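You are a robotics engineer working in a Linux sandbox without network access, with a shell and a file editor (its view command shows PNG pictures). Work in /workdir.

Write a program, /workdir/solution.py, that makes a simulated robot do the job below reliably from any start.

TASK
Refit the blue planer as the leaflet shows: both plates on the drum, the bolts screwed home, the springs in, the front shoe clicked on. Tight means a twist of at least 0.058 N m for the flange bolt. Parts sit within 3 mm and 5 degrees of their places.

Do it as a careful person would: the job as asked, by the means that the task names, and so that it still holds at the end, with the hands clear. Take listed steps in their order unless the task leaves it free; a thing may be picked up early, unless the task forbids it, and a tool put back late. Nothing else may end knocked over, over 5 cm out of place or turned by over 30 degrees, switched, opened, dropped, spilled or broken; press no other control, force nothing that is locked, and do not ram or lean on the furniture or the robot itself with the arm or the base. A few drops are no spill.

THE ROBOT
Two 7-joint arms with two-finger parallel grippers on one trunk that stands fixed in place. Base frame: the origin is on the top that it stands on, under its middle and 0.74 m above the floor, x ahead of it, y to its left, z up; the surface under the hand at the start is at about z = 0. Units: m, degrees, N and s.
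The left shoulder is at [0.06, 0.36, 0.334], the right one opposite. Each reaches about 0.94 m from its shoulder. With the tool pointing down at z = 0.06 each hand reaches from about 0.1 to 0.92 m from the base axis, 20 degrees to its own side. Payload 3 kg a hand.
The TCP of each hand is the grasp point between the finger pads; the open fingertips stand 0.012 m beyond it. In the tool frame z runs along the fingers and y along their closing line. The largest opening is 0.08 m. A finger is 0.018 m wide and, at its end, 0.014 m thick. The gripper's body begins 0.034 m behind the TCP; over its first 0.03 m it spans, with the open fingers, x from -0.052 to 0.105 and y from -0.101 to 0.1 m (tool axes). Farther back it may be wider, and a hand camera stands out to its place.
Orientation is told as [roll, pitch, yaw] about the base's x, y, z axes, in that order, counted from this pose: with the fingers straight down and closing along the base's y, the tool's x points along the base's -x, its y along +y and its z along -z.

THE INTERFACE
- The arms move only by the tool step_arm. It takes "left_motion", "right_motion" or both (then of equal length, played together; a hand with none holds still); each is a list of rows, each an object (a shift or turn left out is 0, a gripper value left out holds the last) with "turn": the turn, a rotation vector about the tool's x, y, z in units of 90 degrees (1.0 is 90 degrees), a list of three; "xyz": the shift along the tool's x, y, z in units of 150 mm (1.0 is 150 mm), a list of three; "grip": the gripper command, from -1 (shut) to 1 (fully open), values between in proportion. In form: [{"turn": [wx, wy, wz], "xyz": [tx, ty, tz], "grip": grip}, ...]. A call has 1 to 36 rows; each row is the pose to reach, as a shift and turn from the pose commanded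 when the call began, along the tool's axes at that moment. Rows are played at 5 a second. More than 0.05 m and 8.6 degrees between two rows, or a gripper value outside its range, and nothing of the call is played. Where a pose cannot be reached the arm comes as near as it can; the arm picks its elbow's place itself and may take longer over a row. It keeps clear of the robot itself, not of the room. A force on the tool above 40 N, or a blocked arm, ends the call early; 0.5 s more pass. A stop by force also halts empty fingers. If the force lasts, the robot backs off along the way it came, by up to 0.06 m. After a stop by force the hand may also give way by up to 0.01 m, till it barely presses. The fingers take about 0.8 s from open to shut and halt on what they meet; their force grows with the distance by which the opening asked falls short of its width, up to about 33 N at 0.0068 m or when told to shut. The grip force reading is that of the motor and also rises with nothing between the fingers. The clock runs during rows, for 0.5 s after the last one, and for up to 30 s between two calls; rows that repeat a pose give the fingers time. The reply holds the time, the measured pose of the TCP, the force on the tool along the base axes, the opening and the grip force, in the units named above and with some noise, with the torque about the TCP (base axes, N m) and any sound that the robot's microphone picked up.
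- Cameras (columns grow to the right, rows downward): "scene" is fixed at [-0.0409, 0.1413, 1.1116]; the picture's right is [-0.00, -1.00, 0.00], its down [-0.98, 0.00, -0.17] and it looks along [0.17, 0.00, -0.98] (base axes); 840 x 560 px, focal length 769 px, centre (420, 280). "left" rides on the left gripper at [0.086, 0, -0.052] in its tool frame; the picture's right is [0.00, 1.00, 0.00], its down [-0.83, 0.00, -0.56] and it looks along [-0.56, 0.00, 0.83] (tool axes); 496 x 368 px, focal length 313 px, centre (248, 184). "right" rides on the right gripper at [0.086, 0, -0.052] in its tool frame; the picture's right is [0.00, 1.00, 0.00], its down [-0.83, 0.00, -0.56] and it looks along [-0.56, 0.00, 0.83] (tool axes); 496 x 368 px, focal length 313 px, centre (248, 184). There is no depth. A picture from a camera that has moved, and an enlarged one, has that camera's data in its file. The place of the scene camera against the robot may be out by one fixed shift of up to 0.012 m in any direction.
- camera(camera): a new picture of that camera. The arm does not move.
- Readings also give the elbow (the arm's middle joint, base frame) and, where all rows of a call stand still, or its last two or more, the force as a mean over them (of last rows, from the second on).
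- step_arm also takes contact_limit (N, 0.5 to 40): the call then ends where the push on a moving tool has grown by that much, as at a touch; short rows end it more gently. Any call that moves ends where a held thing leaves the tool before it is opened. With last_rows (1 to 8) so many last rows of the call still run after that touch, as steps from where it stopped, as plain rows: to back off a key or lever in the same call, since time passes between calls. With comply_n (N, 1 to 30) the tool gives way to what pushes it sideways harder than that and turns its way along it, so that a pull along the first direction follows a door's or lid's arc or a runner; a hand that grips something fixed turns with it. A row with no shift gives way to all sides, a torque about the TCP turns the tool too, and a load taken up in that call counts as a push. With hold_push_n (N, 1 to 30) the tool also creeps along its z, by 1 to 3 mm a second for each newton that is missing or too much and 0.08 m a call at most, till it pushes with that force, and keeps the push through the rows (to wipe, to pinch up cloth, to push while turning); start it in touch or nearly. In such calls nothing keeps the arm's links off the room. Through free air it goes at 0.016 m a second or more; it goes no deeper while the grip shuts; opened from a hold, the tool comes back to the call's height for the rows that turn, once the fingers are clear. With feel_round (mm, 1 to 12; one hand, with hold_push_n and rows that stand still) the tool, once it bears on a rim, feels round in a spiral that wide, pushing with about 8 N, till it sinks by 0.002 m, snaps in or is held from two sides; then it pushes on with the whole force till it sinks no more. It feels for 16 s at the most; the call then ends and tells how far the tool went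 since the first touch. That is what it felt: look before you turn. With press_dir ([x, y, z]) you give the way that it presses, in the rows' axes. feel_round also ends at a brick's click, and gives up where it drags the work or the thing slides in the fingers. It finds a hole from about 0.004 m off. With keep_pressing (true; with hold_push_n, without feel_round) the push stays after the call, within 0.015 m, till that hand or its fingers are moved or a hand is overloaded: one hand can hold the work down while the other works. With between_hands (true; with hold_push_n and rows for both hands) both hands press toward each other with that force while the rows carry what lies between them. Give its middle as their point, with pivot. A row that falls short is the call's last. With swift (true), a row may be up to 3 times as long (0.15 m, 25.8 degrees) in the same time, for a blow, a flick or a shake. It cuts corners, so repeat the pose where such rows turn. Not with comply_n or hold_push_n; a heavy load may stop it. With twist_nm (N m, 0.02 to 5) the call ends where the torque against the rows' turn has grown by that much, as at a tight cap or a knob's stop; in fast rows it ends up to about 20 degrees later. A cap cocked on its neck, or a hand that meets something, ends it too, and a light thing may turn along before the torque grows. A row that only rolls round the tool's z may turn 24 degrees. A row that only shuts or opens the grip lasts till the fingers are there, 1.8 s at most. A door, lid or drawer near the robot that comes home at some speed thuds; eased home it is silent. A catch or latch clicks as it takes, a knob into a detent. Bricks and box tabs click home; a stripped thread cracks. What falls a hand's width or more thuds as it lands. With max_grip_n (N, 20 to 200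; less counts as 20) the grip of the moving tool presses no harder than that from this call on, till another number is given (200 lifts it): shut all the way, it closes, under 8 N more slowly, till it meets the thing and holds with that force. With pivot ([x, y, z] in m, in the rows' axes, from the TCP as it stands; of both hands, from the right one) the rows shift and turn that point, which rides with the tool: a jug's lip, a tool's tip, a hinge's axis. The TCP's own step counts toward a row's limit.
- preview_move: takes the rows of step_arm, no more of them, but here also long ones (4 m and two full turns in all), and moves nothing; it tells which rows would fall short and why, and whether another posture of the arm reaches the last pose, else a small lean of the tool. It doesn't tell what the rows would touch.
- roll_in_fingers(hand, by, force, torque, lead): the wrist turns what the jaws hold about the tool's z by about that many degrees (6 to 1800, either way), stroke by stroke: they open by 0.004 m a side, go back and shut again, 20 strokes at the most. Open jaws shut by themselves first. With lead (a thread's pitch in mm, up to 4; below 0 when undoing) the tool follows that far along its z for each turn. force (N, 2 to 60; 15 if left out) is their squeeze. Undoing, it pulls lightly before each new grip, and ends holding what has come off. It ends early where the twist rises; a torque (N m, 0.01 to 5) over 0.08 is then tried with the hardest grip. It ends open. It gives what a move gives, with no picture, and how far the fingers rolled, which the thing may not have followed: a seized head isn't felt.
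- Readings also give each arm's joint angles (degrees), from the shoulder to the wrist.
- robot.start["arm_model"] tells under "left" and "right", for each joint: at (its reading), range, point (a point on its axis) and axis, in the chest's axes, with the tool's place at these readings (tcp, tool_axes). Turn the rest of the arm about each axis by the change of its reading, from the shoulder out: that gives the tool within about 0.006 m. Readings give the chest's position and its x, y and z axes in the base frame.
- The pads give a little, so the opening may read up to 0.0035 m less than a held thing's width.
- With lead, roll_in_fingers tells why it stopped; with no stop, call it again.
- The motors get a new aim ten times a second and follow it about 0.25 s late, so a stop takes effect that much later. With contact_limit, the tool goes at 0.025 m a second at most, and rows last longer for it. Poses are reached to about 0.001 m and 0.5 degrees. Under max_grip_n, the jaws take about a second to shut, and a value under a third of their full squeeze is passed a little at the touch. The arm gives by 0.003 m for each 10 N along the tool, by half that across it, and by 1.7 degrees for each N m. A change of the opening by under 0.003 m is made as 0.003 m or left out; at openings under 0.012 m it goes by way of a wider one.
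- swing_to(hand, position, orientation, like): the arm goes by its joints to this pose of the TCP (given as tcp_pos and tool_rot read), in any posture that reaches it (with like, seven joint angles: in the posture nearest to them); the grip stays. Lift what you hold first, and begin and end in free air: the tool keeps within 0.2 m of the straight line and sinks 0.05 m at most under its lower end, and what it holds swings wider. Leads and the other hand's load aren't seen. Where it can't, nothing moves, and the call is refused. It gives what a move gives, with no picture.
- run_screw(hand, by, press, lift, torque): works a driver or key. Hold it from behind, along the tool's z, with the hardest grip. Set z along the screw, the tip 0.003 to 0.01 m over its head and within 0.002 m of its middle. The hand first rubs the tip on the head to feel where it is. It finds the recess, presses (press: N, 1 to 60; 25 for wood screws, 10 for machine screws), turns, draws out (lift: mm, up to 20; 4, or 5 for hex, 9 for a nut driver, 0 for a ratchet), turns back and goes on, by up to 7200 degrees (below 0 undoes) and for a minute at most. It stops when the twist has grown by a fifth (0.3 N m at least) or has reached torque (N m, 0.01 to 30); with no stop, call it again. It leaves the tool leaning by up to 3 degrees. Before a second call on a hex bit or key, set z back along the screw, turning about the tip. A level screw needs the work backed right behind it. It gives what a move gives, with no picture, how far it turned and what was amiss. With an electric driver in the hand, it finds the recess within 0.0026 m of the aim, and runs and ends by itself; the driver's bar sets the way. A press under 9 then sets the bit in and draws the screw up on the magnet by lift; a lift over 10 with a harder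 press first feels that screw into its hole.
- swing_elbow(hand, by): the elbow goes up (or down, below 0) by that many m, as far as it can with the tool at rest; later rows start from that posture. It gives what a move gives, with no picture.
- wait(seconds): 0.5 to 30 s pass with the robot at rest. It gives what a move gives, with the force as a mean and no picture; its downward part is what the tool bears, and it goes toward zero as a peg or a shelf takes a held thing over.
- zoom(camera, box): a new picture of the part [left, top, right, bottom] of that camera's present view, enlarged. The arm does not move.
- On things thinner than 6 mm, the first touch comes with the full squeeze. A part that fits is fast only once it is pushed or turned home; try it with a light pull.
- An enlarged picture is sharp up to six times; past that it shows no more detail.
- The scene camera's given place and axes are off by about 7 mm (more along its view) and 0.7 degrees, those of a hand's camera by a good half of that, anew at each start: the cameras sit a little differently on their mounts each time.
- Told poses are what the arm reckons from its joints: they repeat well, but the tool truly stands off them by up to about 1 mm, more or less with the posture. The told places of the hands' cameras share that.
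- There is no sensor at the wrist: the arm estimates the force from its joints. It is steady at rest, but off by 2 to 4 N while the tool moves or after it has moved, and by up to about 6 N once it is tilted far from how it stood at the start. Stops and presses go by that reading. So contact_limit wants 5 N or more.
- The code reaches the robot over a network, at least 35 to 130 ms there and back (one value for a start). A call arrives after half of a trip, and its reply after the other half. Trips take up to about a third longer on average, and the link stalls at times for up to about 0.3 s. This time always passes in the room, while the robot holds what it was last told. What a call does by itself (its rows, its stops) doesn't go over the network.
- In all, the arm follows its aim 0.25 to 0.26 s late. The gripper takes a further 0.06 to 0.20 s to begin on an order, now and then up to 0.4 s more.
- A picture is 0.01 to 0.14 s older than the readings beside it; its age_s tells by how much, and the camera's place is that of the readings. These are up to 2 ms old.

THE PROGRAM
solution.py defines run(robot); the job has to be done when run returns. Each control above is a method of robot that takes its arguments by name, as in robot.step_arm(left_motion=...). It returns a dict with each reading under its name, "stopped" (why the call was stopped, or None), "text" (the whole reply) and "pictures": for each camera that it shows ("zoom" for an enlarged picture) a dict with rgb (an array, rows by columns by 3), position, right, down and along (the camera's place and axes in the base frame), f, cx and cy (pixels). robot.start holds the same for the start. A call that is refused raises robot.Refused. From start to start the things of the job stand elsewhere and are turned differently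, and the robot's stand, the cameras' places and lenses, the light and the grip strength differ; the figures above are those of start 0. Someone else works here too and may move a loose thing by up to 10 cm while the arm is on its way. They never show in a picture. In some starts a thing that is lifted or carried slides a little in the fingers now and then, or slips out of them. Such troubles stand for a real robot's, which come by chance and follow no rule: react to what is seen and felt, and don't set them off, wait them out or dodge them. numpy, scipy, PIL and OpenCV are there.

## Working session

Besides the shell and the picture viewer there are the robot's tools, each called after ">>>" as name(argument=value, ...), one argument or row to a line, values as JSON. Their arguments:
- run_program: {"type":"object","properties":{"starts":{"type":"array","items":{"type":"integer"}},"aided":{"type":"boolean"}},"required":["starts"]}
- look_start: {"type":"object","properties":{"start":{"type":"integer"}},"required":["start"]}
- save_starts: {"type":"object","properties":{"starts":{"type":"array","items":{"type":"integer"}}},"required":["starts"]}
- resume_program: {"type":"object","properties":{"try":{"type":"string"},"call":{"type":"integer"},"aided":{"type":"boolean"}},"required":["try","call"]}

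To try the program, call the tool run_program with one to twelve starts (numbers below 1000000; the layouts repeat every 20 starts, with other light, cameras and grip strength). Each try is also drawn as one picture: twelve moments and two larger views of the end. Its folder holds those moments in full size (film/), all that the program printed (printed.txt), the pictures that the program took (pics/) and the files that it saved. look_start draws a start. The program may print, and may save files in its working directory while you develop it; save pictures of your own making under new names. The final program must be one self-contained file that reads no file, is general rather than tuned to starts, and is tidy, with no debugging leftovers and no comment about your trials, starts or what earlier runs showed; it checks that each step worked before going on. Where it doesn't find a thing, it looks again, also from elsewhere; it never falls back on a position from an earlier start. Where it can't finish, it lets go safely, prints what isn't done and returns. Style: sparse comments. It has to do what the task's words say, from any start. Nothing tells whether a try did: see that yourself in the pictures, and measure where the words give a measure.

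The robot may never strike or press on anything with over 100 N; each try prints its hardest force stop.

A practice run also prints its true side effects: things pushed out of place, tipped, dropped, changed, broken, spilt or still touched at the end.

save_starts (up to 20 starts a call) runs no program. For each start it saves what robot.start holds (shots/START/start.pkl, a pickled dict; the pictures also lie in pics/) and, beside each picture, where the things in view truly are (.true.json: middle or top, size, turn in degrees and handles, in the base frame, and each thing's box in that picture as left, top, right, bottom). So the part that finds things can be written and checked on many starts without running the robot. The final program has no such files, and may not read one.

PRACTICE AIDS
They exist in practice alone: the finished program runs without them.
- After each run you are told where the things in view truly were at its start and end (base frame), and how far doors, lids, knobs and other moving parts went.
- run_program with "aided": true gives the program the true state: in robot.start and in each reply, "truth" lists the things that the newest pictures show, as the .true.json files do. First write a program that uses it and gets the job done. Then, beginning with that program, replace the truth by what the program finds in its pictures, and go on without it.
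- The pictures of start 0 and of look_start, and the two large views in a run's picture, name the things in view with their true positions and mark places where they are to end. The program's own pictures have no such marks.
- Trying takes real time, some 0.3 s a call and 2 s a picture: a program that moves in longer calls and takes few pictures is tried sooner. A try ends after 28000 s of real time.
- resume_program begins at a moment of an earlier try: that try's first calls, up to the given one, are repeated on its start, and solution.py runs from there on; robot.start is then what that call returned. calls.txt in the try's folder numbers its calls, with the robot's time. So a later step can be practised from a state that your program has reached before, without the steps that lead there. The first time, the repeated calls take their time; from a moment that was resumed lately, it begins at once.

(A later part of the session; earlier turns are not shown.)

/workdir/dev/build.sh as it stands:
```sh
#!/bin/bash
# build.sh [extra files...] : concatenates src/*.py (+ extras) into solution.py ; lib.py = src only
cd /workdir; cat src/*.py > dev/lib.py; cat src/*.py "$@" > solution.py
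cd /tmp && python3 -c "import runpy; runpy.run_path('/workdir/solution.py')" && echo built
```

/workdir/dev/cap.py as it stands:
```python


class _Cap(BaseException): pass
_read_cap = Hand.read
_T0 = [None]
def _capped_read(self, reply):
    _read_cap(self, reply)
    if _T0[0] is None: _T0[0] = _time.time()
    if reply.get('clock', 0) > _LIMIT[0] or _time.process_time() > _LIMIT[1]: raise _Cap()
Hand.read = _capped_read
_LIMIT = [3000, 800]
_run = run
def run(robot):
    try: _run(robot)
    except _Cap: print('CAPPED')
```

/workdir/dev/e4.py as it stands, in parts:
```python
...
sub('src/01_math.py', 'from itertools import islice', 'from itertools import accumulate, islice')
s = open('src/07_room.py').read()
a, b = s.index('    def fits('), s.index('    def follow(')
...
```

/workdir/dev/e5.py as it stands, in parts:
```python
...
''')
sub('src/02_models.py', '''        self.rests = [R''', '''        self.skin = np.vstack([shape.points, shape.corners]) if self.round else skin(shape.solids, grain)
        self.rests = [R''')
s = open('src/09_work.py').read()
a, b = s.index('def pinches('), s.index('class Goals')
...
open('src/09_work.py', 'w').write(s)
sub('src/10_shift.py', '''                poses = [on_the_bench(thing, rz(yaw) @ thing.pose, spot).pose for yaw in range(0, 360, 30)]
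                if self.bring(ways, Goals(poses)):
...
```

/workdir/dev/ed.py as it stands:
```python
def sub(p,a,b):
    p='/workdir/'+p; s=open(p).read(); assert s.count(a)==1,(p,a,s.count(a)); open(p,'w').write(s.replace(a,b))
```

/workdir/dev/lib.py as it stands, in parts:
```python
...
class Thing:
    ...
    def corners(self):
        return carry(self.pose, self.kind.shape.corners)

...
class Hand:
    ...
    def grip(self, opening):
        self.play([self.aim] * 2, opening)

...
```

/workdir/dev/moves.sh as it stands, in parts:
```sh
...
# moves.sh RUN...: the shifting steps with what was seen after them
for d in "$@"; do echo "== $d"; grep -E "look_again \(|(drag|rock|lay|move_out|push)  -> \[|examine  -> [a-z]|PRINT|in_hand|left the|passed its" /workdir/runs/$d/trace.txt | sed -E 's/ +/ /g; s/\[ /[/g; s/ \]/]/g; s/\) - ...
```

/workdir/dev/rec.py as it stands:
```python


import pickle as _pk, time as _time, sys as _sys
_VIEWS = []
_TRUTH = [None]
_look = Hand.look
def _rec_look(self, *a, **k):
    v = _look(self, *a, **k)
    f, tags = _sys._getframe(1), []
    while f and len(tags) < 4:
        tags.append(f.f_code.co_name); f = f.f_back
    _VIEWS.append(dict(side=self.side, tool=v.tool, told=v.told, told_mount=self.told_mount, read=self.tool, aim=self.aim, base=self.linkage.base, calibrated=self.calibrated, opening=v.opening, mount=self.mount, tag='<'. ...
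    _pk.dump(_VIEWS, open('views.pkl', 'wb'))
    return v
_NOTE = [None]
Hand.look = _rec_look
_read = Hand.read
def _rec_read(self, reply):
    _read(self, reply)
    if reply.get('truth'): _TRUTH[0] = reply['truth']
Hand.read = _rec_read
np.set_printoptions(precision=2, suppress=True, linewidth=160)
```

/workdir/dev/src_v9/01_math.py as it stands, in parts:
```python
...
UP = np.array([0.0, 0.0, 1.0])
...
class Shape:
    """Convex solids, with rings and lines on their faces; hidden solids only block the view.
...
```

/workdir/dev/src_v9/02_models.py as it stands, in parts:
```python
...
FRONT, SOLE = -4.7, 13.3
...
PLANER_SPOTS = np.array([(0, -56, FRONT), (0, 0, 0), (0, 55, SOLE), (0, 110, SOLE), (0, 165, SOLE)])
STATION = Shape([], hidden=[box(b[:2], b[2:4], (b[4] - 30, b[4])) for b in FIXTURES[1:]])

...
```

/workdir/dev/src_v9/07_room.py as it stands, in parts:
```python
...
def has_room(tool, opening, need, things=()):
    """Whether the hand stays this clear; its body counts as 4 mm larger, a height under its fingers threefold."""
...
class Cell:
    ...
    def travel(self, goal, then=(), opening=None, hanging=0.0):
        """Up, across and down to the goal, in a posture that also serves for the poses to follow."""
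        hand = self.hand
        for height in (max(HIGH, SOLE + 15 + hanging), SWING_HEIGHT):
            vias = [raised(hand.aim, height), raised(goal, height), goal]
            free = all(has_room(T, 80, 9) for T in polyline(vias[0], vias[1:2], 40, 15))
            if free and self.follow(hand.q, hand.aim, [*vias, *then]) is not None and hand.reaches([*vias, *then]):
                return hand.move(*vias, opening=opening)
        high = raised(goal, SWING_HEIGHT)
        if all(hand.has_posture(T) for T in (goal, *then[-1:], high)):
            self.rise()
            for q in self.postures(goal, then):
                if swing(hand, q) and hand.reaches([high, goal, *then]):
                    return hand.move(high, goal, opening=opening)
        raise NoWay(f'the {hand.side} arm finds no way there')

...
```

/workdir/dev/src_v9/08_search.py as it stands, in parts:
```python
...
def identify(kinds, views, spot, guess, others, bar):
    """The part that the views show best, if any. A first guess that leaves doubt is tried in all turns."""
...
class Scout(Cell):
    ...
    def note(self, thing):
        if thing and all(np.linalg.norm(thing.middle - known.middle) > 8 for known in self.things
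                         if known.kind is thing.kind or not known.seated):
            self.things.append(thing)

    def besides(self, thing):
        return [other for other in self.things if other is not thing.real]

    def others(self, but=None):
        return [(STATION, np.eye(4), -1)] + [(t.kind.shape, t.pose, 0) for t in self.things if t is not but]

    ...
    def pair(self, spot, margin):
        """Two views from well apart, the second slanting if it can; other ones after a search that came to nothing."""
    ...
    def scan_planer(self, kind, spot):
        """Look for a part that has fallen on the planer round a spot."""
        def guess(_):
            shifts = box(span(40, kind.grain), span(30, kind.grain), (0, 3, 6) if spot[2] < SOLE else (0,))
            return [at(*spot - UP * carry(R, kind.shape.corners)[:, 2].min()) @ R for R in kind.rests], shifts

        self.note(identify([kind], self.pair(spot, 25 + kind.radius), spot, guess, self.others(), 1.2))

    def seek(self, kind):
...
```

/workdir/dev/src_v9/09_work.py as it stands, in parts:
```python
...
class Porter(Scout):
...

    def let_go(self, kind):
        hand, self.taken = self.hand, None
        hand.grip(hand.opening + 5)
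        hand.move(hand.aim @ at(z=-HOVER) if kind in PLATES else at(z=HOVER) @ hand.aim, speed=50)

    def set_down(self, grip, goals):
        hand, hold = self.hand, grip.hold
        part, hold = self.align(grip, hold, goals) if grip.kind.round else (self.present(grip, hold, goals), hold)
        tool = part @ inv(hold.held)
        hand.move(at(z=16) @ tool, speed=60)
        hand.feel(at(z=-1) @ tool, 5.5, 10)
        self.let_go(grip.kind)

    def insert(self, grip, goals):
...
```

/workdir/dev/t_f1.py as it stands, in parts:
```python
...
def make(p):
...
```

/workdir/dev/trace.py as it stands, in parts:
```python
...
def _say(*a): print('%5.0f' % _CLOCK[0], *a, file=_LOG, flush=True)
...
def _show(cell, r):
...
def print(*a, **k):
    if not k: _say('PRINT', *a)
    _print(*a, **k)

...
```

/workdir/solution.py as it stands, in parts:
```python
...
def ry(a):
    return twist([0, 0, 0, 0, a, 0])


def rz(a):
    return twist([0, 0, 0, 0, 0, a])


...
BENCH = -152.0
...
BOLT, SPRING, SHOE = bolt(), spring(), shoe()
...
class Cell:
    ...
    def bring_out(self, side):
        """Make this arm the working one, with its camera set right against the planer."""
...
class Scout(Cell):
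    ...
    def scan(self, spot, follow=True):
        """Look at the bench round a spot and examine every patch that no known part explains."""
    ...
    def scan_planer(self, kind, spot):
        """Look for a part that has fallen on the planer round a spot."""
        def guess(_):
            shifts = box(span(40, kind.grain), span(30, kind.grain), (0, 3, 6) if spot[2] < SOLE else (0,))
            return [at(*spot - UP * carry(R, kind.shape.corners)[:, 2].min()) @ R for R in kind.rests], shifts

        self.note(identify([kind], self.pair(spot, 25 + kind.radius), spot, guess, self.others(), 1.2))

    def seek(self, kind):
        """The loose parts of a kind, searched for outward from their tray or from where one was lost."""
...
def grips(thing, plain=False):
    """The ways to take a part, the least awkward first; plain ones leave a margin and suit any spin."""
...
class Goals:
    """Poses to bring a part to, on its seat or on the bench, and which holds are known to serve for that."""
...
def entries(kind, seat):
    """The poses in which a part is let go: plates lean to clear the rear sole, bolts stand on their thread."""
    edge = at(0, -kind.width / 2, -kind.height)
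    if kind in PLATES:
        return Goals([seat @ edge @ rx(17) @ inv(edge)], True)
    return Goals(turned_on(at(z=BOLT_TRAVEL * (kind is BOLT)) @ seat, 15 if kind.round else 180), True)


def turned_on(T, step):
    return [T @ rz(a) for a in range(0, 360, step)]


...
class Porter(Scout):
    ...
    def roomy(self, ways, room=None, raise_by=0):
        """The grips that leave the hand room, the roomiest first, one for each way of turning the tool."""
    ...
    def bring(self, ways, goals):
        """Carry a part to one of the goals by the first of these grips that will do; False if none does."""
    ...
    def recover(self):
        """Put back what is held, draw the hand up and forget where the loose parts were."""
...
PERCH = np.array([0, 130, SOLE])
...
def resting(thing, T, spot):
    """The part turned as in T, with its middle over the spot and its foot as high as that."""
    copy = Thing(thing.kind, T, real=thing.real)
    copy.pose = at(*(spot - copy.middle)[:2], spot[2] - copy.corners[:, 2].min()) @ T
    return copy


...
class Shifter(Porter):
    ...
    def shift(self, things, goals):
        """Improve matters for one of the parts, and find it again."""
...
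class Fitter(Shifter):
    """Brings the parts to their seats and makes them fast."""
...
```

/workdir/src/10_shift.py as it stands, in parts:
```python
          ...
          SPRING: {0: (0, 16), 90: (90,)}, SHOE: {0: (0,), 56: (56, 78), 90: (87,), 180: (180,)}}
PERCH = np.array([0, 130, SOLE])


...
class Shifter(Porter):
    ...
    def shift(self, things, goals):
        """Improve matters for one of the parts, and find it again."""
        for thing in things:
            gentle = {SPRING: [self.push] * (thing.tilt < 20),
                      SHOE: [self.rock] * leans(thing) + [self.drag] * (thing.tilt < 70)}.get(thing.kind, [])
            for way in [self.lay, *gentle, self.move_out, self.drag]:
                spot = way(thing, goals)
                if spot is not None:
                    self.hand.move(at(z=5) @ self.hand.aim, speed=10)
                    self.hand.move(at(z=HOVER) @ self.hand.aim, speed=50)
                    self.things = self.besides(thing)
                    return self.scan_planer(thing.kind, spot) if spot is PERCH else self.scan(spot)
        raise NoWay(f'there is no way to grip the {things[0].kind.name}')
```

```bash
cd /workdir && cat > dev/flip.py <<'EOF'


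SEATS = SEATS[7:]
def _to(f, make, spot):
    for _ in range(8):
        things = f.seek(SHOE); goals = Goals(make(things[0]))
        if f.bring(f.roomy(grips(things[0])), goals):
            f.things = []
            f.scan_planer(SHOE, spot) if spot is PERCH else f.scan(spot)
            _say('PRINT now', _show(f, f.things)); return
        f.shift(things, entries(SHOE, SEATS[0][1]))
_fit_part = Fitter.fit_part
def _flipped(f, kind, seat):
    f.bring_out('left')
    at_ = lambda spot, tilts: lambda t: [T for tilt in tilts for yaw in range(0, 360, 30) for T in turned_on(resting(t, rz(yaw) @ ry(tilt), spot).pose, 180)]
    try:
        _to(f, at_(PERCH, (0,)), PERCH)
        _to(f, at_(PERCH, (90,)), PERCH)
        _to(f, at_(PERCH, (180,)), PERCH)
        spot = np.array([-40., -200, BENCH]); yaw = (f.robot.start['left_tcp_pos'][0] * 1e5) % 180
        _to(f, lambda t: turned_on(resting(t, rz(yaw) @ ry(180), spot).pose, 180), spot)
    except Trouble as e:
        print('prep failed', e); f.recover()
    print('PREPARED')
    return _fit_part(f, kind, seat)
Fitter.fit_part = _flipped
EOF
dev/build.sh dev/rec.py dev/trace.py dev/cap.py dev/flip.py && sed -i 's/_LIMIT = \[3000, 800\]/_LIMIT = [1300, 450]/' solution.py
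```

```text
built
```

>>> run_program(
  starts=[1,2,9,14,17],
  aided=true,
)

```text
start 1: the program ran to its end; ended at 846 s after 488 calls; force stops 0; side effects: none; picture: runs/060_start1/film.png
truly, at the start (base frame, m): setting plate middle [0.244, 0.2, 0.021], turned -90.0 degrees; drum clamp plate middle [0.244, 0.148, 0.022], turned -90.0 degrees; shoe spring middle [0.225, -0.071, 0.014], turned -90.0 degrees; shoe spring middle [0.263, -0.071, 0.014], turned -90.0 degrees; flange bolt middle [0.231, 0.105, 0.022], turned -90.0 degrees; flange bolt middle [0.261, 0.105, 0.022], turned -90.0 degrees; flange bolt middle [0.246, 0.081, 0.022], turned -90.0 degrees; front shoe middle [0.244, -0.129, 0.025], turned -90.0 degrees; planer leaflet middle [0.564, 0.235, 0.133], turned -76.0 degrees
truly, at the end (base frame, m): setting plate middle [0.244, 0.2, 0.021], turned -90.0 degrees; drum clamp plate middle [0.244, 0.148, 0.022], turned -90.0 degrees; shoe spring middle [0.225, -0.071, 0.014], turned -90.0 degrees; shoe spring middle [0.263, -0.071, 0.014], turned -90.0 degrees; flange bolt middle [0.231, 0.105, 0.022], turned -90.0 degrees; flange bolt middle [0.261, 0.105, 0.022], turned -90.0 degrees; flange bolt middle [0.246, 0.081, 0.022], turned -90.0 degrees; front shoe middle [0.377, -0.096, 0.149], turned -90.0 degrees; pivot nut middle [0.377, -0.42, 0.049], turned -90.0 degrees
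PREPARED

start 2: the program ran to its end; ended at 419 s after 288 calls; force stops 0; side effects: none; picture: runs/060_start2/film.png
truly, at the start (base frame, m): setting plate middle [0.194, 0.25, 0.021], turned -90.0 degrees; drum clamp plate middle [0.194, 0.198, 0.022], turned -90.0 degrees; shoe spring middle [0.175, -0.021, 0.014], turned -90.0 degrees; shoe spring middle [0.213, -0.021, 0.014], turned -90.0 degrees; flange bolt middle [0.181, 0.155, 0.022], turned -90.0 degrees; flange bolt middle [0.211, 0.155, 0.022], turned -90.0 degrees; flange bolt middle [0.201, 0.115, 0.019], turned 66.0 degrees; front shoe middle [0.194, -0.079, 0.025], turned -90.0 degrees; planer leaflet middle [0.541, 0.347, 0.133], turned -93.0 degrees
truly, at the end (base frame, m): setting plate middle [0.194, 0.25, 0.021], turned -90.0 degrees; drum clamp plate middle [0.194, 0.198, 0.022], turned -90.0 degrees; shoe spring middle [0.175, -0.021, 0.014], turned -90.0 degrees; shoe spring middle [0.213, -0.021, 0.014], turned -90.0 degrees; flange bolt middle [0.181, 0.155, 0.022], turned -90.0 degrees; flange bolt middle [0.211, 0.155, 0.022], turned -90.0 degrees; flange bolt middle [0.201, 0.115, 0.019], turned 66.0 degrees; front shoe middle [0.327, -0.046, 0.149], turned 90.0 degrees; pivot nut middle [0.327, -0.37, 0.049], turned -90.0 degrees
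PREPARED
Setback: the left arm was stopped: stopped in row 6 (left hand): the held thing left the tool; the commanded pose is now the measured one.

start 9: the program ran to its end; ended at 1217 s after 738 calls; force stops 0; side effects: none; picture: runs/060_start9/film.png
truly, at the start (base frame, m): setting plate middle [0.244, 0.1, 0.021], turned -90.0 degrees; drum clamp plate middle [0.244, 0.048, 0.022], turned -90.0 degrees; shoe spring middle [0.225, -0.17, 0.014], turned -83.0 degrees; shoe spring middle [0.263, -0.171, 0.014], turned -90.0 degrees; flange bolt middle [0.231, 0.005, 0.022], turned -90.0 degrees; flange bolt middle [0.261, 0.005, 0.022], turned -90.0 degrees; flange bolt middle [0.246, -0.019, 0.022], turned -90.0 degrees; front shoe middle [0.244, -0.229, 0.025], turned -90.0 degrees; planer leaflet middle [0.594, 0.138, 0.133], turned -91.0 degrees
truly, at the end (base frame, m): setting plate middle [0.244, 0.1, 0.021], turned -90.0 degrees; drum clamp plate middle [0.244, 0.048, 0.022], turned -90.0 degrees; shoe spring middle [0.225, -0.17, 0.014], turned -83.0 degrees; shoe spring middle [0.263, -0.171, 0.014], turned -90.0 degrees; flange bolt middle [0.231, 0.005, 0.022], turned -90.0 degrees; flange bolt middle [0.261, 0.005, 0.022], turned -90.0 degrees; flange bolt middle [0.246, -0.019, 0.022], turned -90.0 degrees; front shoe middle [0.376, 0.132, 0.017], turned 1.0 degrees; planer leaflet middle [0.594, 0.138, 0.133], turned -91.0 degrees
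PREPARED
Setback: the front shoe is no longer where it was.
Setback: the front shoe was not gripped.
CAPPED

start 14: the program ran to its end; ended at 257 s after 129 calls; force stops 0; side effects: none; picture: runs/060_start14/film.png
truly, at the start (base frame, m): setting plate middle [0.144, 0.15, 0.021], turned -90.0 degrees; drum clamp plate middle [0.144, 0.098, 0.022], turned -90.0 degrees; shoe spring middle [0.125, -0.121, 0.014], turned -90.0 degrees; shoe spring middle [0.163, -0.121, 0.014], turned -90.0 degrees; flange bolt middle [0.131, 0.055, 0.022], turned -90.0 degrees; flange bolt middle [0.161, 0.055, 0.022], turned -90.0 degrees; flange bolt middle [0.146, 0.031, 0.022], turned -90.0 degrees; front shoe middle [0.144, -0.179, 0.025], turned -90.0 degrees; planer leaflet middle [0.508, 0.275, 0.133], turned -87.0 degrees
truly, at the end (base frame, m): setting plate middle [0.144, 0.15, 0.021], turned -90.0 degrees; drum clamp plate middle [0.144, 0.098, 0.022], turned -90.0 degrees; shoe spring middle [0.125, -0.121, 0.014], turned -90.0 degrees; shoe spring middle [0.163, -0.121, 0.014], turned -90.0 degrees; flange bolt middle [0.131, 0.055, 0.022], turned -90.0 degrees; flange bolt middle [0.161, 0.055, 0.022], turned -90.0 degrees; flange bolt middle [0.146, 0.031, 0.022], turned -90.0 degrees; front shoe middle [0.277, -0.146, 0.149], turned -90.0 degrees; pivot nut middle [0.277, -0.47, 0.049], turned -90.0 degrees
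prep failed the left arm was stopped: stopped in row 3 (left hand): the held thing left the tool; the commanded pose is now the measured one
PREPARED

start 17: the program ran to its end; ended at 660 s after 306 calls; force stops 0; side effects: none; picture: runs/060_start17/film.png
truly, at the start (base frame, m): setting plate middle [0.144, 0.2, 0.021], turned -90.0 degrees; drum clamp plate middle [0.144, 0.148, 0.022], turned -90.0 degrees; front shoe middle [0.142, -0.193, 0.017], turned 68.0 degrees; planer leaflet middle [0.517, 0.324, 0.133], turned -90.0 degrees
truly, at the end (base frame, m): setting plate middle [0.144, 0.2, 0.021], turned -90.0 degrees; drum clamp plate middle [0.144, 0.148, 0.022], turned -90.0 degrees; shoe spring middle [0.125, -0.096, 0.014], turned -92.0 degrees; shoe spring middle [0.163, -0.071, 0.014], turned -90.0 degrees; flange bolt middle [0.131, 0.105, 0.022], turned -90.0 degrees; flange bolt middle [0.161, 0.105, 0.022], turned -90.0 degrees; flange bolt middle [0.146, 0.081, 0.022], turned -90.0 degrees; front shoe middle [0.054, -0.207, 0.014], turned 69.0 degrees
prep failed the front shoe is no longer where it was
PREPARED
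Setback: there is no way to grip the front shoe.
Setback: there is no way to grip the front shoe.
Setback: there is no way to grip the front shoe.
Setback: there is no way to grip the front shoe.
Not done: front shoe.
```

```bash
cd /workdir; for s in 1 2 9 14 17; do echo "== $s"; grep -E "PRINT|pick \(|scan_planer|examine  -> f|(lay|drag|rock|move_out)  -> \[|left the|RAISED" runs/060_start$s/trace.txt | sed -E 's/ +/ /g; s/\[ /[/g; s/ \]/]/g; s/front shoe//g; s/\[[0-9]+s\]//' | cut -c1-175 | head -36; done
```

```text
== 1
 44 examine -> @[-132.9 -89.3 -128.] yaw 0 tilt 0 err [-1.8 -0.1 -1.1] tilt 0 [0.25, 0.29, 1.36]  
 99 pick (grip @[-132.8 -89.3 -128.] yaw 0 tilt 0 err [-1.7 -0.1 -33.] tilt 0 tool [-132.9 -89.3 -105.5 0. 0. 0.1] w 58 o 65.0) -> None  
 115 scan_planer -> None [1.21, 1.21]  
 115 PRINT now (@[0.1 129.4 29.8] yaw -0 tilt 0 err [-1.3 -0.6 -0.2] tilt 0)
 132 pick (grip @[0.1 129.3 29.6] yaw -1 tilt 0 err [-2.3 -0.8 -31.4] tilt 0 tool [1.3 129.4 54.7 0.1 20. -0.5] w 58 o 65.0) -> None  
 160 scan_planer -> None [1.12, 1.12, 0.58]  
 160 PRINT now ()
 440 scan_planer -> None [0.76, 1.06, 1.01]  
 469 scan_planer -> None [0.91, 0.95, 0.96]  
 504 scan_planer -> None [0.77, 0.88, 0.95]  
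 568 examine -> @[17. 336.2 -134.7] yaw 109 tilt 179 err [-1.2 -0.8 0.3] tilt 180 [0.19, 1.41, 1.41]  
 607 pick (grip @[17.1 336.2 -134.6] yaw 109 tilt 180 err [-1. 0.2 -30.6] tilt 180 tool [5.5 369.7 -135. -42.2 30.8 102.8] w 58 o 65.0) -> None  
 628 scan_planer -> None [1.17, 1.21]  
 628 PRINT now (@[-0.1 130.2 31.4] yaw 90 tilt 178 err [-1.5 0.1 1.3] tilt 180)
 649 pick (grip @[0.5 130.2 30.2] yaw 90 tilt 180 err [-0.9 0.1 -31.8] tilt 180 tool [0. 96.9 29.1 5.6 1.8 -89.9] w 58 o 65.0) -> None  
 672 examine -> @[-39.3 -200.1 -134.7] yaw 40 tilt 180 err [-1.4 -0. 0.1] tilt 180 [0.46, 1.37, 1.37]  
 672 PRINT now (@[-39.3 -200.1 -134.7] yaw 40 tilt 180 err [-1.4 -0. 0.1] tilt 180)
 672 PRINT PREPARED
 714 pick (grip @[-39.3 -199.9 -134.8] yaw 40 tilt 180 err [-1.4 -0.9 -31.] tilt 180 tool [-64.8 -221.5 -137.2 1.9 -4.7 40.] w 58 o 65.0) -> None  
 728 lay -> [0. 130. 13.3]  
 737 scan_planer -> None [1.26, 1.26]  
 754 pick (grip @[0.4 129.4 30.2] yaw -0 tilt 180 err [-2. -0.7 -31.9] tilt 180 tool [-33.9 129.7 29.4 -0.4 -20. -0.3] w 58 o 65.0) -> None  
 767 lay -> [0. 130. 13.3]  
 777 scan_planer -> None [1.28, 1.27]  
 801 pick (grip @[-0.6 131.2 53.7] yaw -171 tilt 90 err [-1. -0.9 -32.4] tilt 90 tool [-1.1 156.8 56.4 -39.4 -38.6 -83.4] w 58 o 65.0) -> None  
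== 2
 49 examine -> @[-133. -88.8 -127.7] yaw 0 tilt 0 err [-0.6 0.7 -1.] tilt 0 [0.31, 0.19, 1.35]  
 99 pick (grip @[-132.9 -89. -127.6] yaw 0 tilt 0 err [-0.5 -0.5 -31.8] tilt 0 tool [-133. -88.8 -105.2 -0. 0. 0.1] w 58 o 65.0) -> None  
 114 scan_planer -> None [1.22, 1.22]  
 114 PRINT now (@[1. 130.1 29.7] yaw 0 tilt 0 err [-0.7 0.5 -0.6] tilt 0)
 131 pick (grip @[1.1 129.9 29.5] yaw 0 tilt 0 err [-0.6 0.4 -32.7] tilt 0 tool [-0.2 130.1 54.5 0. -20. 0.1] w 58 o 65.0) -> None  
 150 scan_planer -> None [1.32, 1.32]  
 150 PRINT now (@[-0.6 130.1 54.] yaw 133 tilt 90 err [-0.4 0.5 -0.3] tilt 90)
 172 pick (grip @[-0.7 129.9 53.8] yaw 107 tilt 90 err [-0.5 0.4 -32.4] tilt 90 tool [-0.4 129.3 89.6 -31.1 -30.9 -85.6] w 58 o 65.0) -> None  
 189 scan_planer -> None [1.24, 1.24]  
 189 PRINT now (@[0.4 131. 30.1] yaw 90 tilt 180 err [-0.3 0.5 -0.2] tilt 180)
 208 pick (grip @[-0.1 130.8 30.2] yaw 90 tilt 180 err [-0.8 -0.7 -31.] tilt 180 tool [0.3 97.7 27.7 3.7 3.9 -90.1] w 58 o 65.0) -> None  
 231 examine -> @[-39.2 -199.8 -134.8] yaw -0 tilt 180 err [-0.7 0.6 -0.] tilt 180 [0.2, 1.5, 1.5]  
 231 PRINT now (@[-39.2 -199.8 -134.8] yaw -0 tilt 180 err [-0.7 0.6 -0.] tilt 180)
 231 PRINT PREPARED
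 265 pick (grip @[-39.3 -199.7 -134.7] yaw -0 tilt 180 err [0.2 0.7 -32.] tilt 180 tool [-4.5 -199.9 -135.2 0.1 30.1 -0.1] w 58 o 65.0) -> None  
 267 stop: row 6 (left hand): the held thing left the to ['heard: thud'] at [-3.86 -199.1 48.84] F [0.4 0.4 -1.8] o 6.0
 267 set_down RAISED Trouble the left arm was stopped: stopped in row 6 (left hand): the held thing left the tool; the commanded pose is now the measured one []
 267 lay RAISED Trouble the left arm was stopped: stopped in row 6 (left hand): the held thing left the tool; the commanded pose is now the measured one []
 267 PRINT Setback: the left arm was stopped: stopped in row 6 (left hand): the held thing left the tool; the commanded pose is now the measured one.
 286 examine -> @[-39.3 -201.5 -135.] yaw -0 tilt 180 err [-0.9 -0. -0.3] tilt 180 [0.19, 1.46, 1.46]  
 318 pick (grip @[-39.4 -201.5 -135.] yaw -0 tilt 180 err [0.1 -0. -31.2] tilt 180 tool [-4.6 -201.5 -135.3 0. 29.8 -0.1] w 58 o 65.0) -> None  
 332 lay -> [0. 130. 13.3]  
 343 scan_planer -> None [1.24, 1.24]  
 364 pick (grip @[-1.2 128.2 54.3] yaw 108 tilt 90 err [-0.9 -0.3 -31.9] tilt 90 tool [-13.7 106.3 56.3 51.8 30.3 -110.9] w 58 o 65.0) -> None  
== 9
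 45 examine -> @[-132.7 -88.9 -127.6] yaw -0 tilt 0 err [0.8 -0.1 -1.2] tilt 0 [0.28, 0.24, 1.3]  
 115 pick (grip @[-132.6 -89.1 -127.6] yaw 0 tilt 0 err [0.8 -0.3 -32.3] tilt 0 tool [-132.7 -88.9 -105.1 -0. 0. -0.1] w 58 o 65.0) -> None  
 133 scan_planer -> None [1.18, 1.18, 1.18]  
 133 PRINT now ()
 414 scan_planer -> None [0.82, 1.18, 0.7]  
 441 scan_planer -> None [0.82, 0.95, 0.95]  
 475 scan_planer -> None [0.78, 0.88, 0.91]  
 540 scan_planer -> None [1.23, 1.23]  
 560 pick (grip @[0.6 130. 29.5] yaw 0 tilt 0 err [0. -1.3 -31.9] tilt 0 tool [-0.5 130. 54.4 0.1 -20. 0.4] w 58 o 65.0) -> None  
 578 scan_planer -> None [1.21, 1.2]  
 578 PRINT now (@[-0.2 129.7 54.4] yaw -32 tilt 90 err [0.2 -0.7 0.] tilt 90)
 598 pick (grip @[-0. 130.1 54.2] yaw 57 tilt 90 err [1.4 -0.3 -32.3] tilt 90 tool [-0.5 130.4 90. 31.4 30.8 -85.9] w 58 o 65.0) -> None  
 616 scan_planer -> None [1.21, 1.23]  
 616 PRINT now (@[-0.1 129.3 30.4] yaw 90 tilt 179 err [0.3 0. -0.1] tilt 180)
 635 pick (grip @[0. 129.1 30.2] yaw 90 tilt 180 err [0.4 -1.2 -32.2] tilt 180 tool [-0.3 96. 28.1 4.7 2.8 -90.3] w 58 o 65.0) -> None  
 682 examine -> @[-40.2 -200. -134.7] yaw 80 tilt 180 err [0.2 -0.2 -0.4] tilt 180 [0.44, 1.31, 1.31]  
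 682 PRINT now (@[-40.2 -200. -134.7] yaw 80 tilt 180 err [0.2 -0.2 -0.4] tilt 180)
 682 PRINT PREPARED
 727 pick (grip @[-40.5 -200.4 -134.6] yaw 80 tilt 180 err [-0.1 -0.6 -31.3] tilt 180 tool [-34.6 -167.2 -137.2 -3.4 4.2 80.2] w 58 o 65.0) -> None  
 749 lay -> [0. 130. 13.3]  
 756 scan_planer -> None [1.29, 1.29]  
 772 pick (grip @[-0.1 131.1 30.2] yaw -1 tilt 180 err [0.3 -0.3 -32.2] tilt 180 tool [34.2 131. 29.6 -0.1 19.8 -0.5] w 58 o 65.0) -> None  
 785 lay -> [0. 130. 13.3]  
 796 scan_planer -> None [1.23, 1.23]  
 808 look_again (@[-0.3 127.8 53.7] yaw 125 tilt 90 err [1.2 -139.4 188.4] tilt 180) RAISED Trouble the  is no longer where it was [0.22]
 808 pick (grip @[-0.3 127.8 53.7] yaw 125 tilt 90 err [1.2 -139.4 188.4] tilt 180 tool [-0.1 102.3 55.7 39. 39.5 -83.4] w 58 o 65.0) RAISED Trouble the  is no longer where it
 808 PRINT Setback: the  is no longer where it was.
 818 scan_planer -> None [0.5, 0.52, 0.19]  
 834 scan_planer -> None [0.62, 1.07, 1.04]  
 852 scan_planer -> None [0.78, 0.9, 0.92]  
 869 scan_planer -> None [0.95, 1.03, 1.0]  
 889 scan_planer -> None [0.97, 1.1, 1.09]  
 926 examine -> @[-1.5 266.4 -134.7] yaw 91 tilt 180 err [0. -0.8 -0.] tilt 180 [0.25, 1.41, 1.41]  
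 1106 pick (grip @[-1.8 266.4 -134.6] yaw 91 tilt 180 err [-0.4 -5.8 0.1] tilt 180 tool [-3.3 279. -116.5 1.7 -17.2 -89.4] w 8 o 14.9) RAISED Trouble the  was not gripped []
 1106 move_out RAISED Trouble the  was not gripped []
 1106 PRINT Setback: the  was not gripped.
== 14
 46 examine -> @[-133.1 -88.7 -127.5] yaw -0 tilt 0 err [0.7 -0.4 -0.3] tilt 0 [0.29, 0.28, 1.45]  
 118 pick (grip @[-132.8 -88.9 -127.4] yaw -0 tilt 0 err [2. -0.6 -31.3] tilt 0 tool [-133.1 -88.7 -105. -0. -0. -0.1] w 58 o 65.0) -> None  
 120 stop: row 3 (left hand): the held thing left the to at [-132.65 -89.24 6.29] F [0.4 0.9 -1.1] o 2.0
 120 set_down RAISED Trouble the left arm was stopped: stopped in row 3 (left hand): the held thing left the tool; the commanded pose is now the measured one []
 120 PRINT prep failed the left arm was stopped: stopped in row 3 (left hand): the held thing left the tool; the commanded pose is now the measured one
 122 PRINT PREPARED
 134 examine -> @[-132.7 -89.2 -127.8] yaw 1 tilt 0 err [1.1 -1. -0.7] tilt 0 [0.36, 0.27, 1.43]  
 209 pick (grip @[-132.6 -89.3 -127.6] yaw 1 tilt 0 err [1.2 -1. -31.4] tilt 0 tool [-132.7 -89.2 -105.3 -0. 0. 1.2] w 58 o 65.0) -> None  
== 17
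 49 examine -> @[-134.8 -153.4 -135.8] yaw 158 tilt 0 err [-0.6 -0.4 -0.4] tilt 0 [0.24, 0.29, 1.48]  
 134 look_again (@[-134.8 -153.4 -135.8] yaw 158 tilt 0 err [69.4 11.7 2.6] tilt 42) RAISED Trouble the  is no longer where it was [0.02]
 134 drag RAISED Trouble the  is no longer where it was [0.02]
 134 PRINT prep failed the  is no longer where it was
 137 PRINT PREPARED
 162 examine -> @[-223.3 -166.9 -138.2] yaw 159 tilt 42 err [-1.1 0.2 0.3] tilt 42 [0.3, 1.38, 1.38]  
 237 PRINT Setback: there is no way to grip the .
 306 examine -> @[-222.9 -168. -138.5] yaw 159 tilt 42 err [-0.8 -0.2 -0.5] tilt 42 [0.3, 1.31, 1.31]  
 366 PRINT Setback: there is no way to grip the .
 440 examine -> @[-223.2 -167.1 -138.2] yaw 159 tilt 42 err [-1. 0. 0.3] tilt 42 [0.29, 1.37, 1.37]  
 510 PRINT Setback: there is no way to grip the .
 566 examine -> @[-222.5 -168. -138.5] yaw 159 tilt 41 err [-0.4 -0.1 -0.6] tilt 42 [0.34, 1.31, 1.31]  
 627 PRINT Setback: there is no way to grip the .
 658 PRINT Not done: .
```

```bash
cd /workdir && grep -n "def raised" -A6 src/01_math.py && PYTHONPATH=dev python3 - <<'EOF'
from ed import sub
sub('src/10_shift.py', "PERCH = np.array([0, 130, SOLE])\n", "")
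sub('src/02_models.py', "STATION = Shape([], hidden", "PERCH = np.array([0, 130, SOLE])\nSTATION = Shape([], hidden")
sub('src/08_search.py', """        self.note(identify([kind], self.pair(spot, 25 + kind.radius), spot, guess, self.others(), 1.2))
""", """        views = self.pair(spot + 40 * UP * (kind is SHOE), 25 + kind.radius)
        self.note(identify([kind], views, spot, guess, self.others(), 1.1 if spot is PERCH else 1.2))
""")
sub('src/07_room.py', "free = all(has_room(T, 80, 9) for T in", "free = all(has_room(T, 80, 9, self.things) for T in")
EOF
dev/tr.sh 060_start17 40 140 150 | head -20
```

```text
109:def raised(T, height):
110-    return at(z=max(0.0, height - T[2, 3])) @ T
111-
112-
113-DOWN = ry(180)
114-
115-
 49 examine -> front shoe@[-134.8 -153.4 -135.8] yaw 158 tilt 0 err [-0.6 -0.4 -0.4] tilt 0 [0.24, 0.29, 1.48] [13s] 
 72 examine -> spring@[-150.9 -56.1 -136.3] yaw 180 tilt 8 err [0.5 -0.2 2.] tilt 0 [1.27, 0.95, 1.63] [26s] 
 72 scan ([-134.7 -157.6 -135.], False) [39s] 
 117 examine -> spring@[-114.7 -31.1 -137.5] yaw 124 tilt 0 err [-1.3 -0.1 0.7] tilt 0 [2.21] [5s] 
 117 scan ([-133. -55. -140.]) [44s] 
 117 lay  
 134 look_again (front shoe@[-134.8 -153.4 -135.8] yaw 158 tilt 0 err [69.4 11.7 2.6] tilt 42) RAISED Trouble the front shoe is no longer where it was
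 134 drag RAISED Trouble the front shoe is no longer where it was [0.02]
 134 PRINT prep failed the front shoe is no longer where it was
 137 recover ()  
 137 PRINT PREPARED
```

```bash
cd /workdir && dev/build.sh dev/rec.py dev/trace.py dev/cap.py dev/flip.py && sed -i 's/_LIMIT = \[3000, 800\]/_LIMIT = [700, 300]/' solution.py
```

```text
built
```

>>> run_program(
  starts=[1,9,30,4],
  aided=true,
)

```text
start 1: the program ran to its end; ended at 702 s after 491 calls; force stops 0; side effects: none; picture: runs/061_start1/film.png
truly, at the start (base frame, m): setting plate middle [0.244, 0.2, 0.021], turned -90.0 degrees; drum clamp plate middle [0.244, 0.148, 0.022], turned -90.0 degrees; shoe spring middle [0.225, -0.071, 0.014], turned -90.0 degrees; shoe spring middle [0.263, -0.071, 0.014], turned -90.0 degrees; flange bolt middle [0.231, 0.105, 0.022], turned -90.0 degrees; flange bolt middle [0.261, 0.105, 0.022], turned -90.0 degrees; flange bolt middle [0.246, 0.081, 0.022], turned -90.0 degrees; front shoe middle [0.244, -0.129, 0.025], turned -90.0 degrees; planer leaflet middle [0.564, 0.235, 0.133], turned -76.0 degrees
truly, at the end (base frame, m): setting plate middle [0.244, 0.2, 0.021], turned -90.0 degrees; drum clamp plate middle [0.244, 0.148, 0.022], turned -90.0 degrees; shoe spring middle [0.225, -0.071, 0.014], turned -90.0 degrees; shoe spring middle [0.263, -0.071, 0.014], turned -90.0 degrees; flange bolt middle [0.231, 0.105, 0.022], turned -90.0 degrees; flange bolt middle [0.261, 0.105, 0.022], turned -90.0 degrees; flange bolt middle [0.246, 0.081, 0.022], turned -90.0 degrees; front shoe middle [0.351, 0.041, 0.176], turned 1.0 degrees; planer leaflet middle [0.564, 0.235, 0.133], turned -76.0 degrees
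prep failed the front shoe was not gripped
PREPARED
Setback: the front shoe was not gripped.
CAPPED

start 9: the program ran to its end; ended at 714 s after 416 calls; force stops 0; side effects: none; picture: runs/061_start9/film.png
truly, at the start (base frame, m): setting plate middle [0.244, 0.1, 0.021], turned -90.0 degrees; drum clamp plate middle [0.244, 0.048, 0.022], turned -90.0 degrees; shoe spring middle [0.225, -0.17, 0.014], turned -83.0 degrees; shoe spring middle [0.263, -0.171, 0.014], turned -90.0 degrees; flange bolt middle [0.231, 0.005, 0.022], turned -90.0 degrees; flange bolt middle [0.261, 0.005, 0.022], turned -90.0 degrees; flange bolt middle [0.246, -0.019, 0.022], turned -90.0 degrees; front shoe middle [0.244, -0.229, 0.025], turned -90.0 degrees; planer leaflet middle [0.594, 0.138, 0.133], turned -91.0 degrees
truly, at the end (base frame, m): setting plate middle [0.244, 0.1, 0.021], turned -90.0 degrees; drum clamp plate middle [0.244, 0.048, 0.022], turned -90.0 degrees; shoe spring middle [0.225, -0.17, 0.014], turned -83.0 degrees; shoe spring middle [0.263, -0.171, 0.014], turned -90.0 degrees; flange bolt middle [0.231, 0.005, 0.022], turned -90.0 degrees; flange bolt middle [0.261, 0.005, 0.022], turned -90.0 degrees; flange bolt middle [0.246, -0.019, 0.022], turned -90.0 degrees; front shoe middle [0.327, 0.205, 0.017], turned 90.0 degrees; planer leaflet middle [0.594, 0.138, 0.133], turned -91.0 degrees
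CAPPED

start 30: the program ran to its end; ended at 409 s after 318 calls; force stops 0; side effects: none; picture: runs/061_start30/film.png
truly, at the start (base frame, m): setting plate middle [0.194, 0.2, 0.021], turned -90.0 degrees; drum clamp plate middle [0.194, 0.148, 0.022], turned -90.0 degrees; shoe spring middle [0.175, -0.071, 0.014], turned -90.0 degrees; shoe spring middle [0.213, -0.071, 0.014], turned -90.0 degrees; flange bolt middle [0.181, 0.105, 0.022], turned -90.0 degrees; flange bolt middle [0.211, 0.105, 0.022], turned -90.0 degrees; flange bolt middle [0.196, 0.081, 0.022], turned -90.0 degrees; front shoe middle [0.194, -0.129, 0.025], turned -90.0 degrees; planer leaflet middle [0.525, 0.27, 0.133], turned -83.0 degrees
truly, at the end (base frame, m): setting plate middle [0.194, 0.2, 0.021], turned -90.0 degrees; drum clamp plate middle [0.194, 0.148, 0.022], turned -90.0 degrees; shoe spring middle [0.175, -0.071, 0.014], turned -90.0 degrees; shoe spring middle [0.213, -0.071, 0.014], turned -90.0 degrees; flange bolt middle [0.181, 0.105, 0.022], turned -90.0 degrees; flange bolt middle [0.211, 0.105, 0.022], turned -90.0 degrees; flange bolt middle [0.196, 0.081, 0.022], turned -90.0 degrees; front shoe middle [0.327, -0.096, 0.149], turned -90.0 degrees; pivot nut middle [0.327, -0.42, 0.049], turned -90.0 degrees
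PREPARED

start 4: the program ran to its end; ended at 472 s after 390 calls; force stops 0; side effects: none; picture: runs/061_start4/film.png
truly, at the start (base frame, m): setting plate middle [0.194, 0.25, 0.021], turned -90.0 degrees; drum clamp plate middle [0.194, 0.198, 0.022], turned -90.0 degrees; shoe spring middle [0.175, -0.021, 0.014], turned -90.0 degrees; shoe spring middle [0.213, -0.021, 0.014], turned -90.0 degrees; flange bolt middle [0.181, 0.155, 0.022], turned -90.0 degrees; flange bolt middle [0.211, 0.155, 0.022], turned -90.0 degrees; flange bolt middle [0.216, 0.12, 0.022], turned 29.0 degrees; front shoe middle [0.194, -0.079, 0.025], turned -90.0 degrees; planer leaflet middle [0.545, 0.333, 0.133], turned -80.0 degrees
truly, at the end (base frame, m): setting plate middle [0.194, 0.25, 0.021], turned -90.0 degrees; drum clamp plate middle [0.194, 0.198, 0.022], turned -90.0 degrees; shoe spring middle [0.175, -0.021, 0.014], turned -90.0 degrees; shoe spring middle [0.213, -0.021, 0.014], turned -90.0 degrees; flange bolt middle [0.181, 0.155, 0.022], turned -90.0 degrees; flange bolt middle [0.211, 0.155, 0.022], turned -90.0 degrees; flange bolt middle [0.216, 0.12, 0.022], turned 29.0 degrees; front shoe middle [0.327, -0.046, 0.149], turned -90.0 degrees; pivot nut middle [0.327, -0.37, 0.049], turned -90.0 degrees
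PREPARED
Setback: the left arm was stopped: stopped in row 5 (left hand): the held thing left the tool; the commanded pose is now the measured one.
```

```bash
cd /workdir; for s in 1 9 4; do echo "== $s"; grep -E "PRINT|pick \(|scan_planer|examine  -> f|(lay|drag|rock|move_out)  -> \[|left the|RAISED|thud" runs/061_start$s/trace.txt | sed -E 's/ +/ /g; s/\[ /[/g; s/ \]/]/g; s/front shoe//g; s/\[[0-9]+s\]//' | cut -c1-175 | head -40; done
```

```text
== 1
 46 examine -> @[-133.1 -89.2 -127.7] yaw 0 tilt 0 err [-2. -0.1 -0.7] tilt 0 [0.29, 0.32, 1.34]  
 100 pick (grip @[-132.9 -89.2 -127.8] yaw 0 tilt 0 err [-1.8 -0.1 -31.8] tilt 0 tool [-133.1 -89.2 -105.2 -0. 0. 0.1] w 58 o 65.0) -> None  
 116 scan_planer -> None [1.24, 1.25]  
 116 PRINT now (@[-0.6 130.1 29.9] yaw -0 tilt 0 err [-1. -0.1 -0.1] tilt 0)
 132 pick (grip @[-0.6 130.2 29.6] yaw 0 tilt 0 err [-1. -1. -31.4] tilt 0 tool [-1.8 130.1 54.8 -0. -20. -0.1] w 58 o 65.0) -> None  
 152 scan_planer -> None [0.81, 1.21]  
 152 PRINT now (@[0. 163.9 5.] yaw -3 tilt 159 err [24.5 82.7 -19.] tilt 56)
 194 pick (grip @[-1. 162.7 9.5] yaw -3 tilt 161 err [23.5 81.6 -14.5] tilt 56 tool [11.2 159.8 29.1 -0.3 -10. -3.] w 8 o 14.5) RAISED Trouble the  was not gripped []
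 194 move_out RAISED Trouble the  was not gripped []
 194 PRINT prep failed the  was not gripped
 196 PRINT PREPARED
 430 scan_planer -> None [1.1, 1.21]  
 469 pick (grip @[-1.4 -56.3 2.] yaw 0 tilt 178 err [23.1 -137.4 -22.] tilt 56 tool [-13.2 -56.1 13.1 -0. -0. -0.] w 8 o 14.6) RAISED Trouble the  was not gripped []
 469 move_out RAISED Trouble the  was not gripped []
 469 PRINT Setback: the  was not gripped.
 702 PRINT CAPPED
== 9
 46 examine -> @[-132.8 -88.9 -127.5] yaw 0 tilt 0 err [0.8 -0.1 -0.9] tilt 0 [0.24, 0.2, 1.3]  
 115 pick (grip @[-132.8 -89. -127.7] yaw 0 tilt 0 err [1.7 -1.3 -32.] tilt 0 tool [-132.8 -88.9 -105. -0. 0. 0.] w 58 o 65.0) -> None  
 131 scan_planer -> None [1.22, 1.22]  
 131 PRINT now (@[-1. 130.1 29.4] yaw -1 tilt 0 err [0.4 -0.1 -0.8] tilt 0)
 146 pick (grip @[-1.3 130.2 29.6] yaw -0 tilt 0 err [0.1 -1.1 -32.6] tilt 0 tool [-2.2 130.2 54.2 -0.1 -20. -0.5] w 58 o 65.0) -> None  
 165 scan_planer -> None [0.7, 0.88, 0.88]  
 165 PRINT now ()
 448 scan_planer -> None [1.16, 1.1, 1.19]  
 475 scan_planer -> None [0.89, 1.04, 1.02]  
 508 scan_planer -> None [1.23, 1.23]  
 546 pick (grip @[0.7 77.1 29.8] yaw 90 tilt 0 err [0.1 -1.2 -32.4] tilt 0 tool [1.1 77.3 51.6 0. 0. -90.4] w 58 o 65.0) -> None  
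 560 lay -> [-50. 345. -152.]  
 573 examine -> @[-49.6 345. -135.3] yaw 0 tilt 0 err [-0.1 -0.3 -0.4] tilt 0 [0.27, 0.26, 1.28]  
 606 pick (grip @[-49.6 344.8 -135.3] yaw -0 tilt 0 err [-0.1 -1.4 -31.5] tilt 0 tool [-49.6 345. -112.8 -0. -0. 0.] w 58 o 65.0) -> None  
 617 lay -> [-50. 345. -152.]  
 631 examine -> @[-50.4 345.2 -135.3] yaw 180 tilt 0 err [0.2 -0.1 -0.5] tilt 0 [0.27, 0.25, 1.3]  
 664 pick (grip @[-50.2 345.3 -135.3] yaw 180 tilt 0 err [0.3 -1. -32.5] tilt 0 tool [-50.4 345.2 -112.8 -0. 0. -0.] w 58 o 65.0) -> None  
 674 lay -> [-50. 345. -152.]  
 688 examine -> @[-50. 345. -135.4] yaw 180 tilt 0 err [0.5 -0.2 -0.6] tilt 0 [0.27, 0.24, 1.29]  
 714 PRINT CAPPED
== 4
 48 examine -> @[-132.9 -88.9 -127.8] yaw -0 tilt 0 err [-1.1 -0.1 -1.] tilt 0 [0.33, 0.25, 1.33]  
 98 pick (grip @[-132.8 -89. -127.8] yaw 0 tilt 0 err [-1. -0.2 -32.1] tilt 0 tool [-132.9 -88.9 -105.3 0. -0. -0.1] w 58 o 65.0) -> None  
 114 scan_planer -> None [1.26, 1.26]  
 114 PRINT now (@[0.3 130.1 29.8] yaw -0 tilt 0 err [-1.8 -0.1 -0.6] tilt 0)
 132 pick (grip @[0.4 130. 29.6] yaw -0 tilt 0 err [-0.7 -0.1 -32.8] tilt 0 tool [-0.9 130.1 54.7 -0. -20. -0.1] w 58 o 65.0) -> None  
 150 scan_planer -> None [1.27, 1.22]  
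 150 PRINT now (@[0.9 131.1 53.4] yaw -110 tilt 89 err [-1.1 0.9 -1.] tilt 90)
 171 pick (grip @[0.8 130.7 53.9] yaw -113 tilt 90 err [-0.3 -0.5 -32.5] tilt 90 tool [1.1 130.9 89. -31.3 -32. -84.] w 58 o 65.0) -> None  
 189 scan_planer -> None [1.26, 1.26]  
 189 PRINT now (@[-0.1 129.8 30.1] yaw 90 tilt 180 err [-1.2 -0.4 -0.3] tilt 180)
 207 pick (grip @[-0.3 129.8 30.3] yaw 89 tilt 180 err [-1.4 -0.4 -31.] tilt 180 tool [-0.4 96.5 27.7 3.6 4.1 -90.4] w 58 o 65.0) -> None  
 234 examine -> @[-39.6 -200.2 -134.3] yaw 50 tilt 179 err [-0.9 -0.4 0.4] tilt 180 [0.52, 1.41, 1.41]  
 234 PRINT now (@[-39.6 -200.2 -134.3] yaw 50 tilt 179 err [-0.9 -0.4 0.4] tilt 180)
 234 PRINT PREPARED
 278 stop: row 5 (left hand): the held thing left the to at [-18.77 -174.95 -105.91] F [-0.4 0.5 0.5] o 27.7
 278 pick (grip @[-39.6 -200.2 -134.5] yaw 50 tilt 180 err [-0.9 -0.4 0.3] tilt 180 tool [-18.2 -174.7 -137. -2. 5.2 49.9] w 58 o 65.0) RAISED Trouble the left arm was stopped
 278 lay RAISED Trouble the left arm was stopped: stopped in row 5 (left hand): the held thing left the tool; the commanded pose is now the measured one []
 278 PRINT Setback: the left arm was stopped: stopped in row 5 (left hand): the held thing left the tool; the commanded pose is now the measured one.
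 303 examine -> @[-38.9 -199.3 -134.6] yaw 50 tilt 180 err [-1.2 -0.5 0.1] tilt 180 [0.39, 1.37, 1.37]  
 352 pick (grip @[-38.9 -199.1 -134.6] yaw 50 tilt 180 err [-1.2 -0.4 -30.9] tilt 180 tool [-17.5 -173.7 -137.2 -2.6 4.6 50.] w 58 o 65.0) -> None  
 364 lay -> [0. 130. 13.3]  
 373 scan_planer -> None [1.34, 1.34]  
 393 pick (grip @[0.3 130.2 30.3] yaw 30 tilt 180 err [-1.7 -1. -31.1] tilt 180 tool [-29.7 112.9 29.9 7.4 -29.5 29.2] w 58 o 65.0) -> None  
 404 lay -> [0. 130. 13.3]  
 412 scan_planer -> None [1.33]  
 427 pick (grip @[13.2 152.8 29.6] yaw 60 tilt 0 err [-0.8 -0.3 -32.8] tilt 0 tool [13.3 152.9 52.3 0. -0. 59.8] w 58 o 65.0) -> None  
```

```bash
cd /workdir && PYTHONPATH=dev python3 - <<'EOF'
from ed import sub
sub('src/08_search.py', """        self.note(identify([kind], views, spot, guess, self.others(), 1.1 if spot is PERCH else 1.2))
""", """        thing = identify([kind], views, spot, guess, self.others(), 1.1 if spot is PERCH else 1.2)
        if thing and (kind.round or thing.corners[:, 2].min() > spot[2] - 8):
            self.note(thing)
""")
sub('src/09_work.py', """    def let_go(self, kind):
        hand, self.taken = self.hand, None
        hand.grip(hand.opening + 5)
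""", """    def let_go(self, kind, spare=5):
        hand, self.taken = self.hand, None
        hand.grip(hand.opening + spare)
""")
sub('src/09_work.py', """        self.let_go(grip.kind)
""", """        self.let_go(grip.kind, 14 if grip.kind is SHOE else 5)
""")
sub('src/10_shift.py', """                    self.things = self.besides(thing)
""", """                    self.things, self.lost_at = self.besides(thing), spot
""")
EOF
dev/tr.sh 061_start1 132 152 200; dev/tr.sh 061_start9 146 165 200;  dev/tr.sh 061_start4 393 412 200; ls runs/061_start4/film
```

```text
 132 pick (grip front shoe@[-0.6 130.2 29.6] yaw 0 tilt 0 err [-1. -1. -31.4] tilt 0 tool [-1.8 130.1 54.8 -0. -20. -0.1] w 58 o 65.0)  
 141 stop: row 10 (h): touche now lies on the ro at [-0.47 154.47 55.32] F [-0.39 -3.2 1.] o 57.4
 145 set_down  
 152 scan_planer [0.81, 1.21] [9s] 
 152 PRINT now (front shoe@[0. 163.9 5.] yaw -3 tilt 159 err [24.5 82.7 -19.] tilt 56)
 152 lay [3s] 
 146 pick (grip front shoe@[-1.3 130.2 29.6] yaw -0 tilt 0 err [0.1 -1.1 -32.6] tilt 0 tool [-2.2 130.2 54.2 -0.1 -20. -0.5] w 58 o 65.0)  
 158 set_down  
 165 scan_planer [0.7, 0.88, 0.88] [14s] 
 165 PRINT now ()
 393 pick (grip front shoe@[0.3 130.2 30.3] yaw 30 tilt 180 err [-1.7 -1. -31.1] tilt 180 tool [-29.7 112.9 29.9 7.4 -29.5 29.2] w 58 o 65.0)  
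 404 set_down  
 404 lay -> [0. 130. 13.3] [1s] 
 412 scan_planer [1.33] [5s] 
00_0s.png
01_28s.png
02_48s.png
03_84s.png
04_108s.png
05_138s.png
06_166s.png
07_207s.png
08_264s.png
09_338s.png
10_401s.png
11_472s.png
```

```bash
cd /workdir && dev/build.sh dev/rec.py dev/trace.py dev/cap.py && awk 'length > 120' src/* | head
```

```text
built
```

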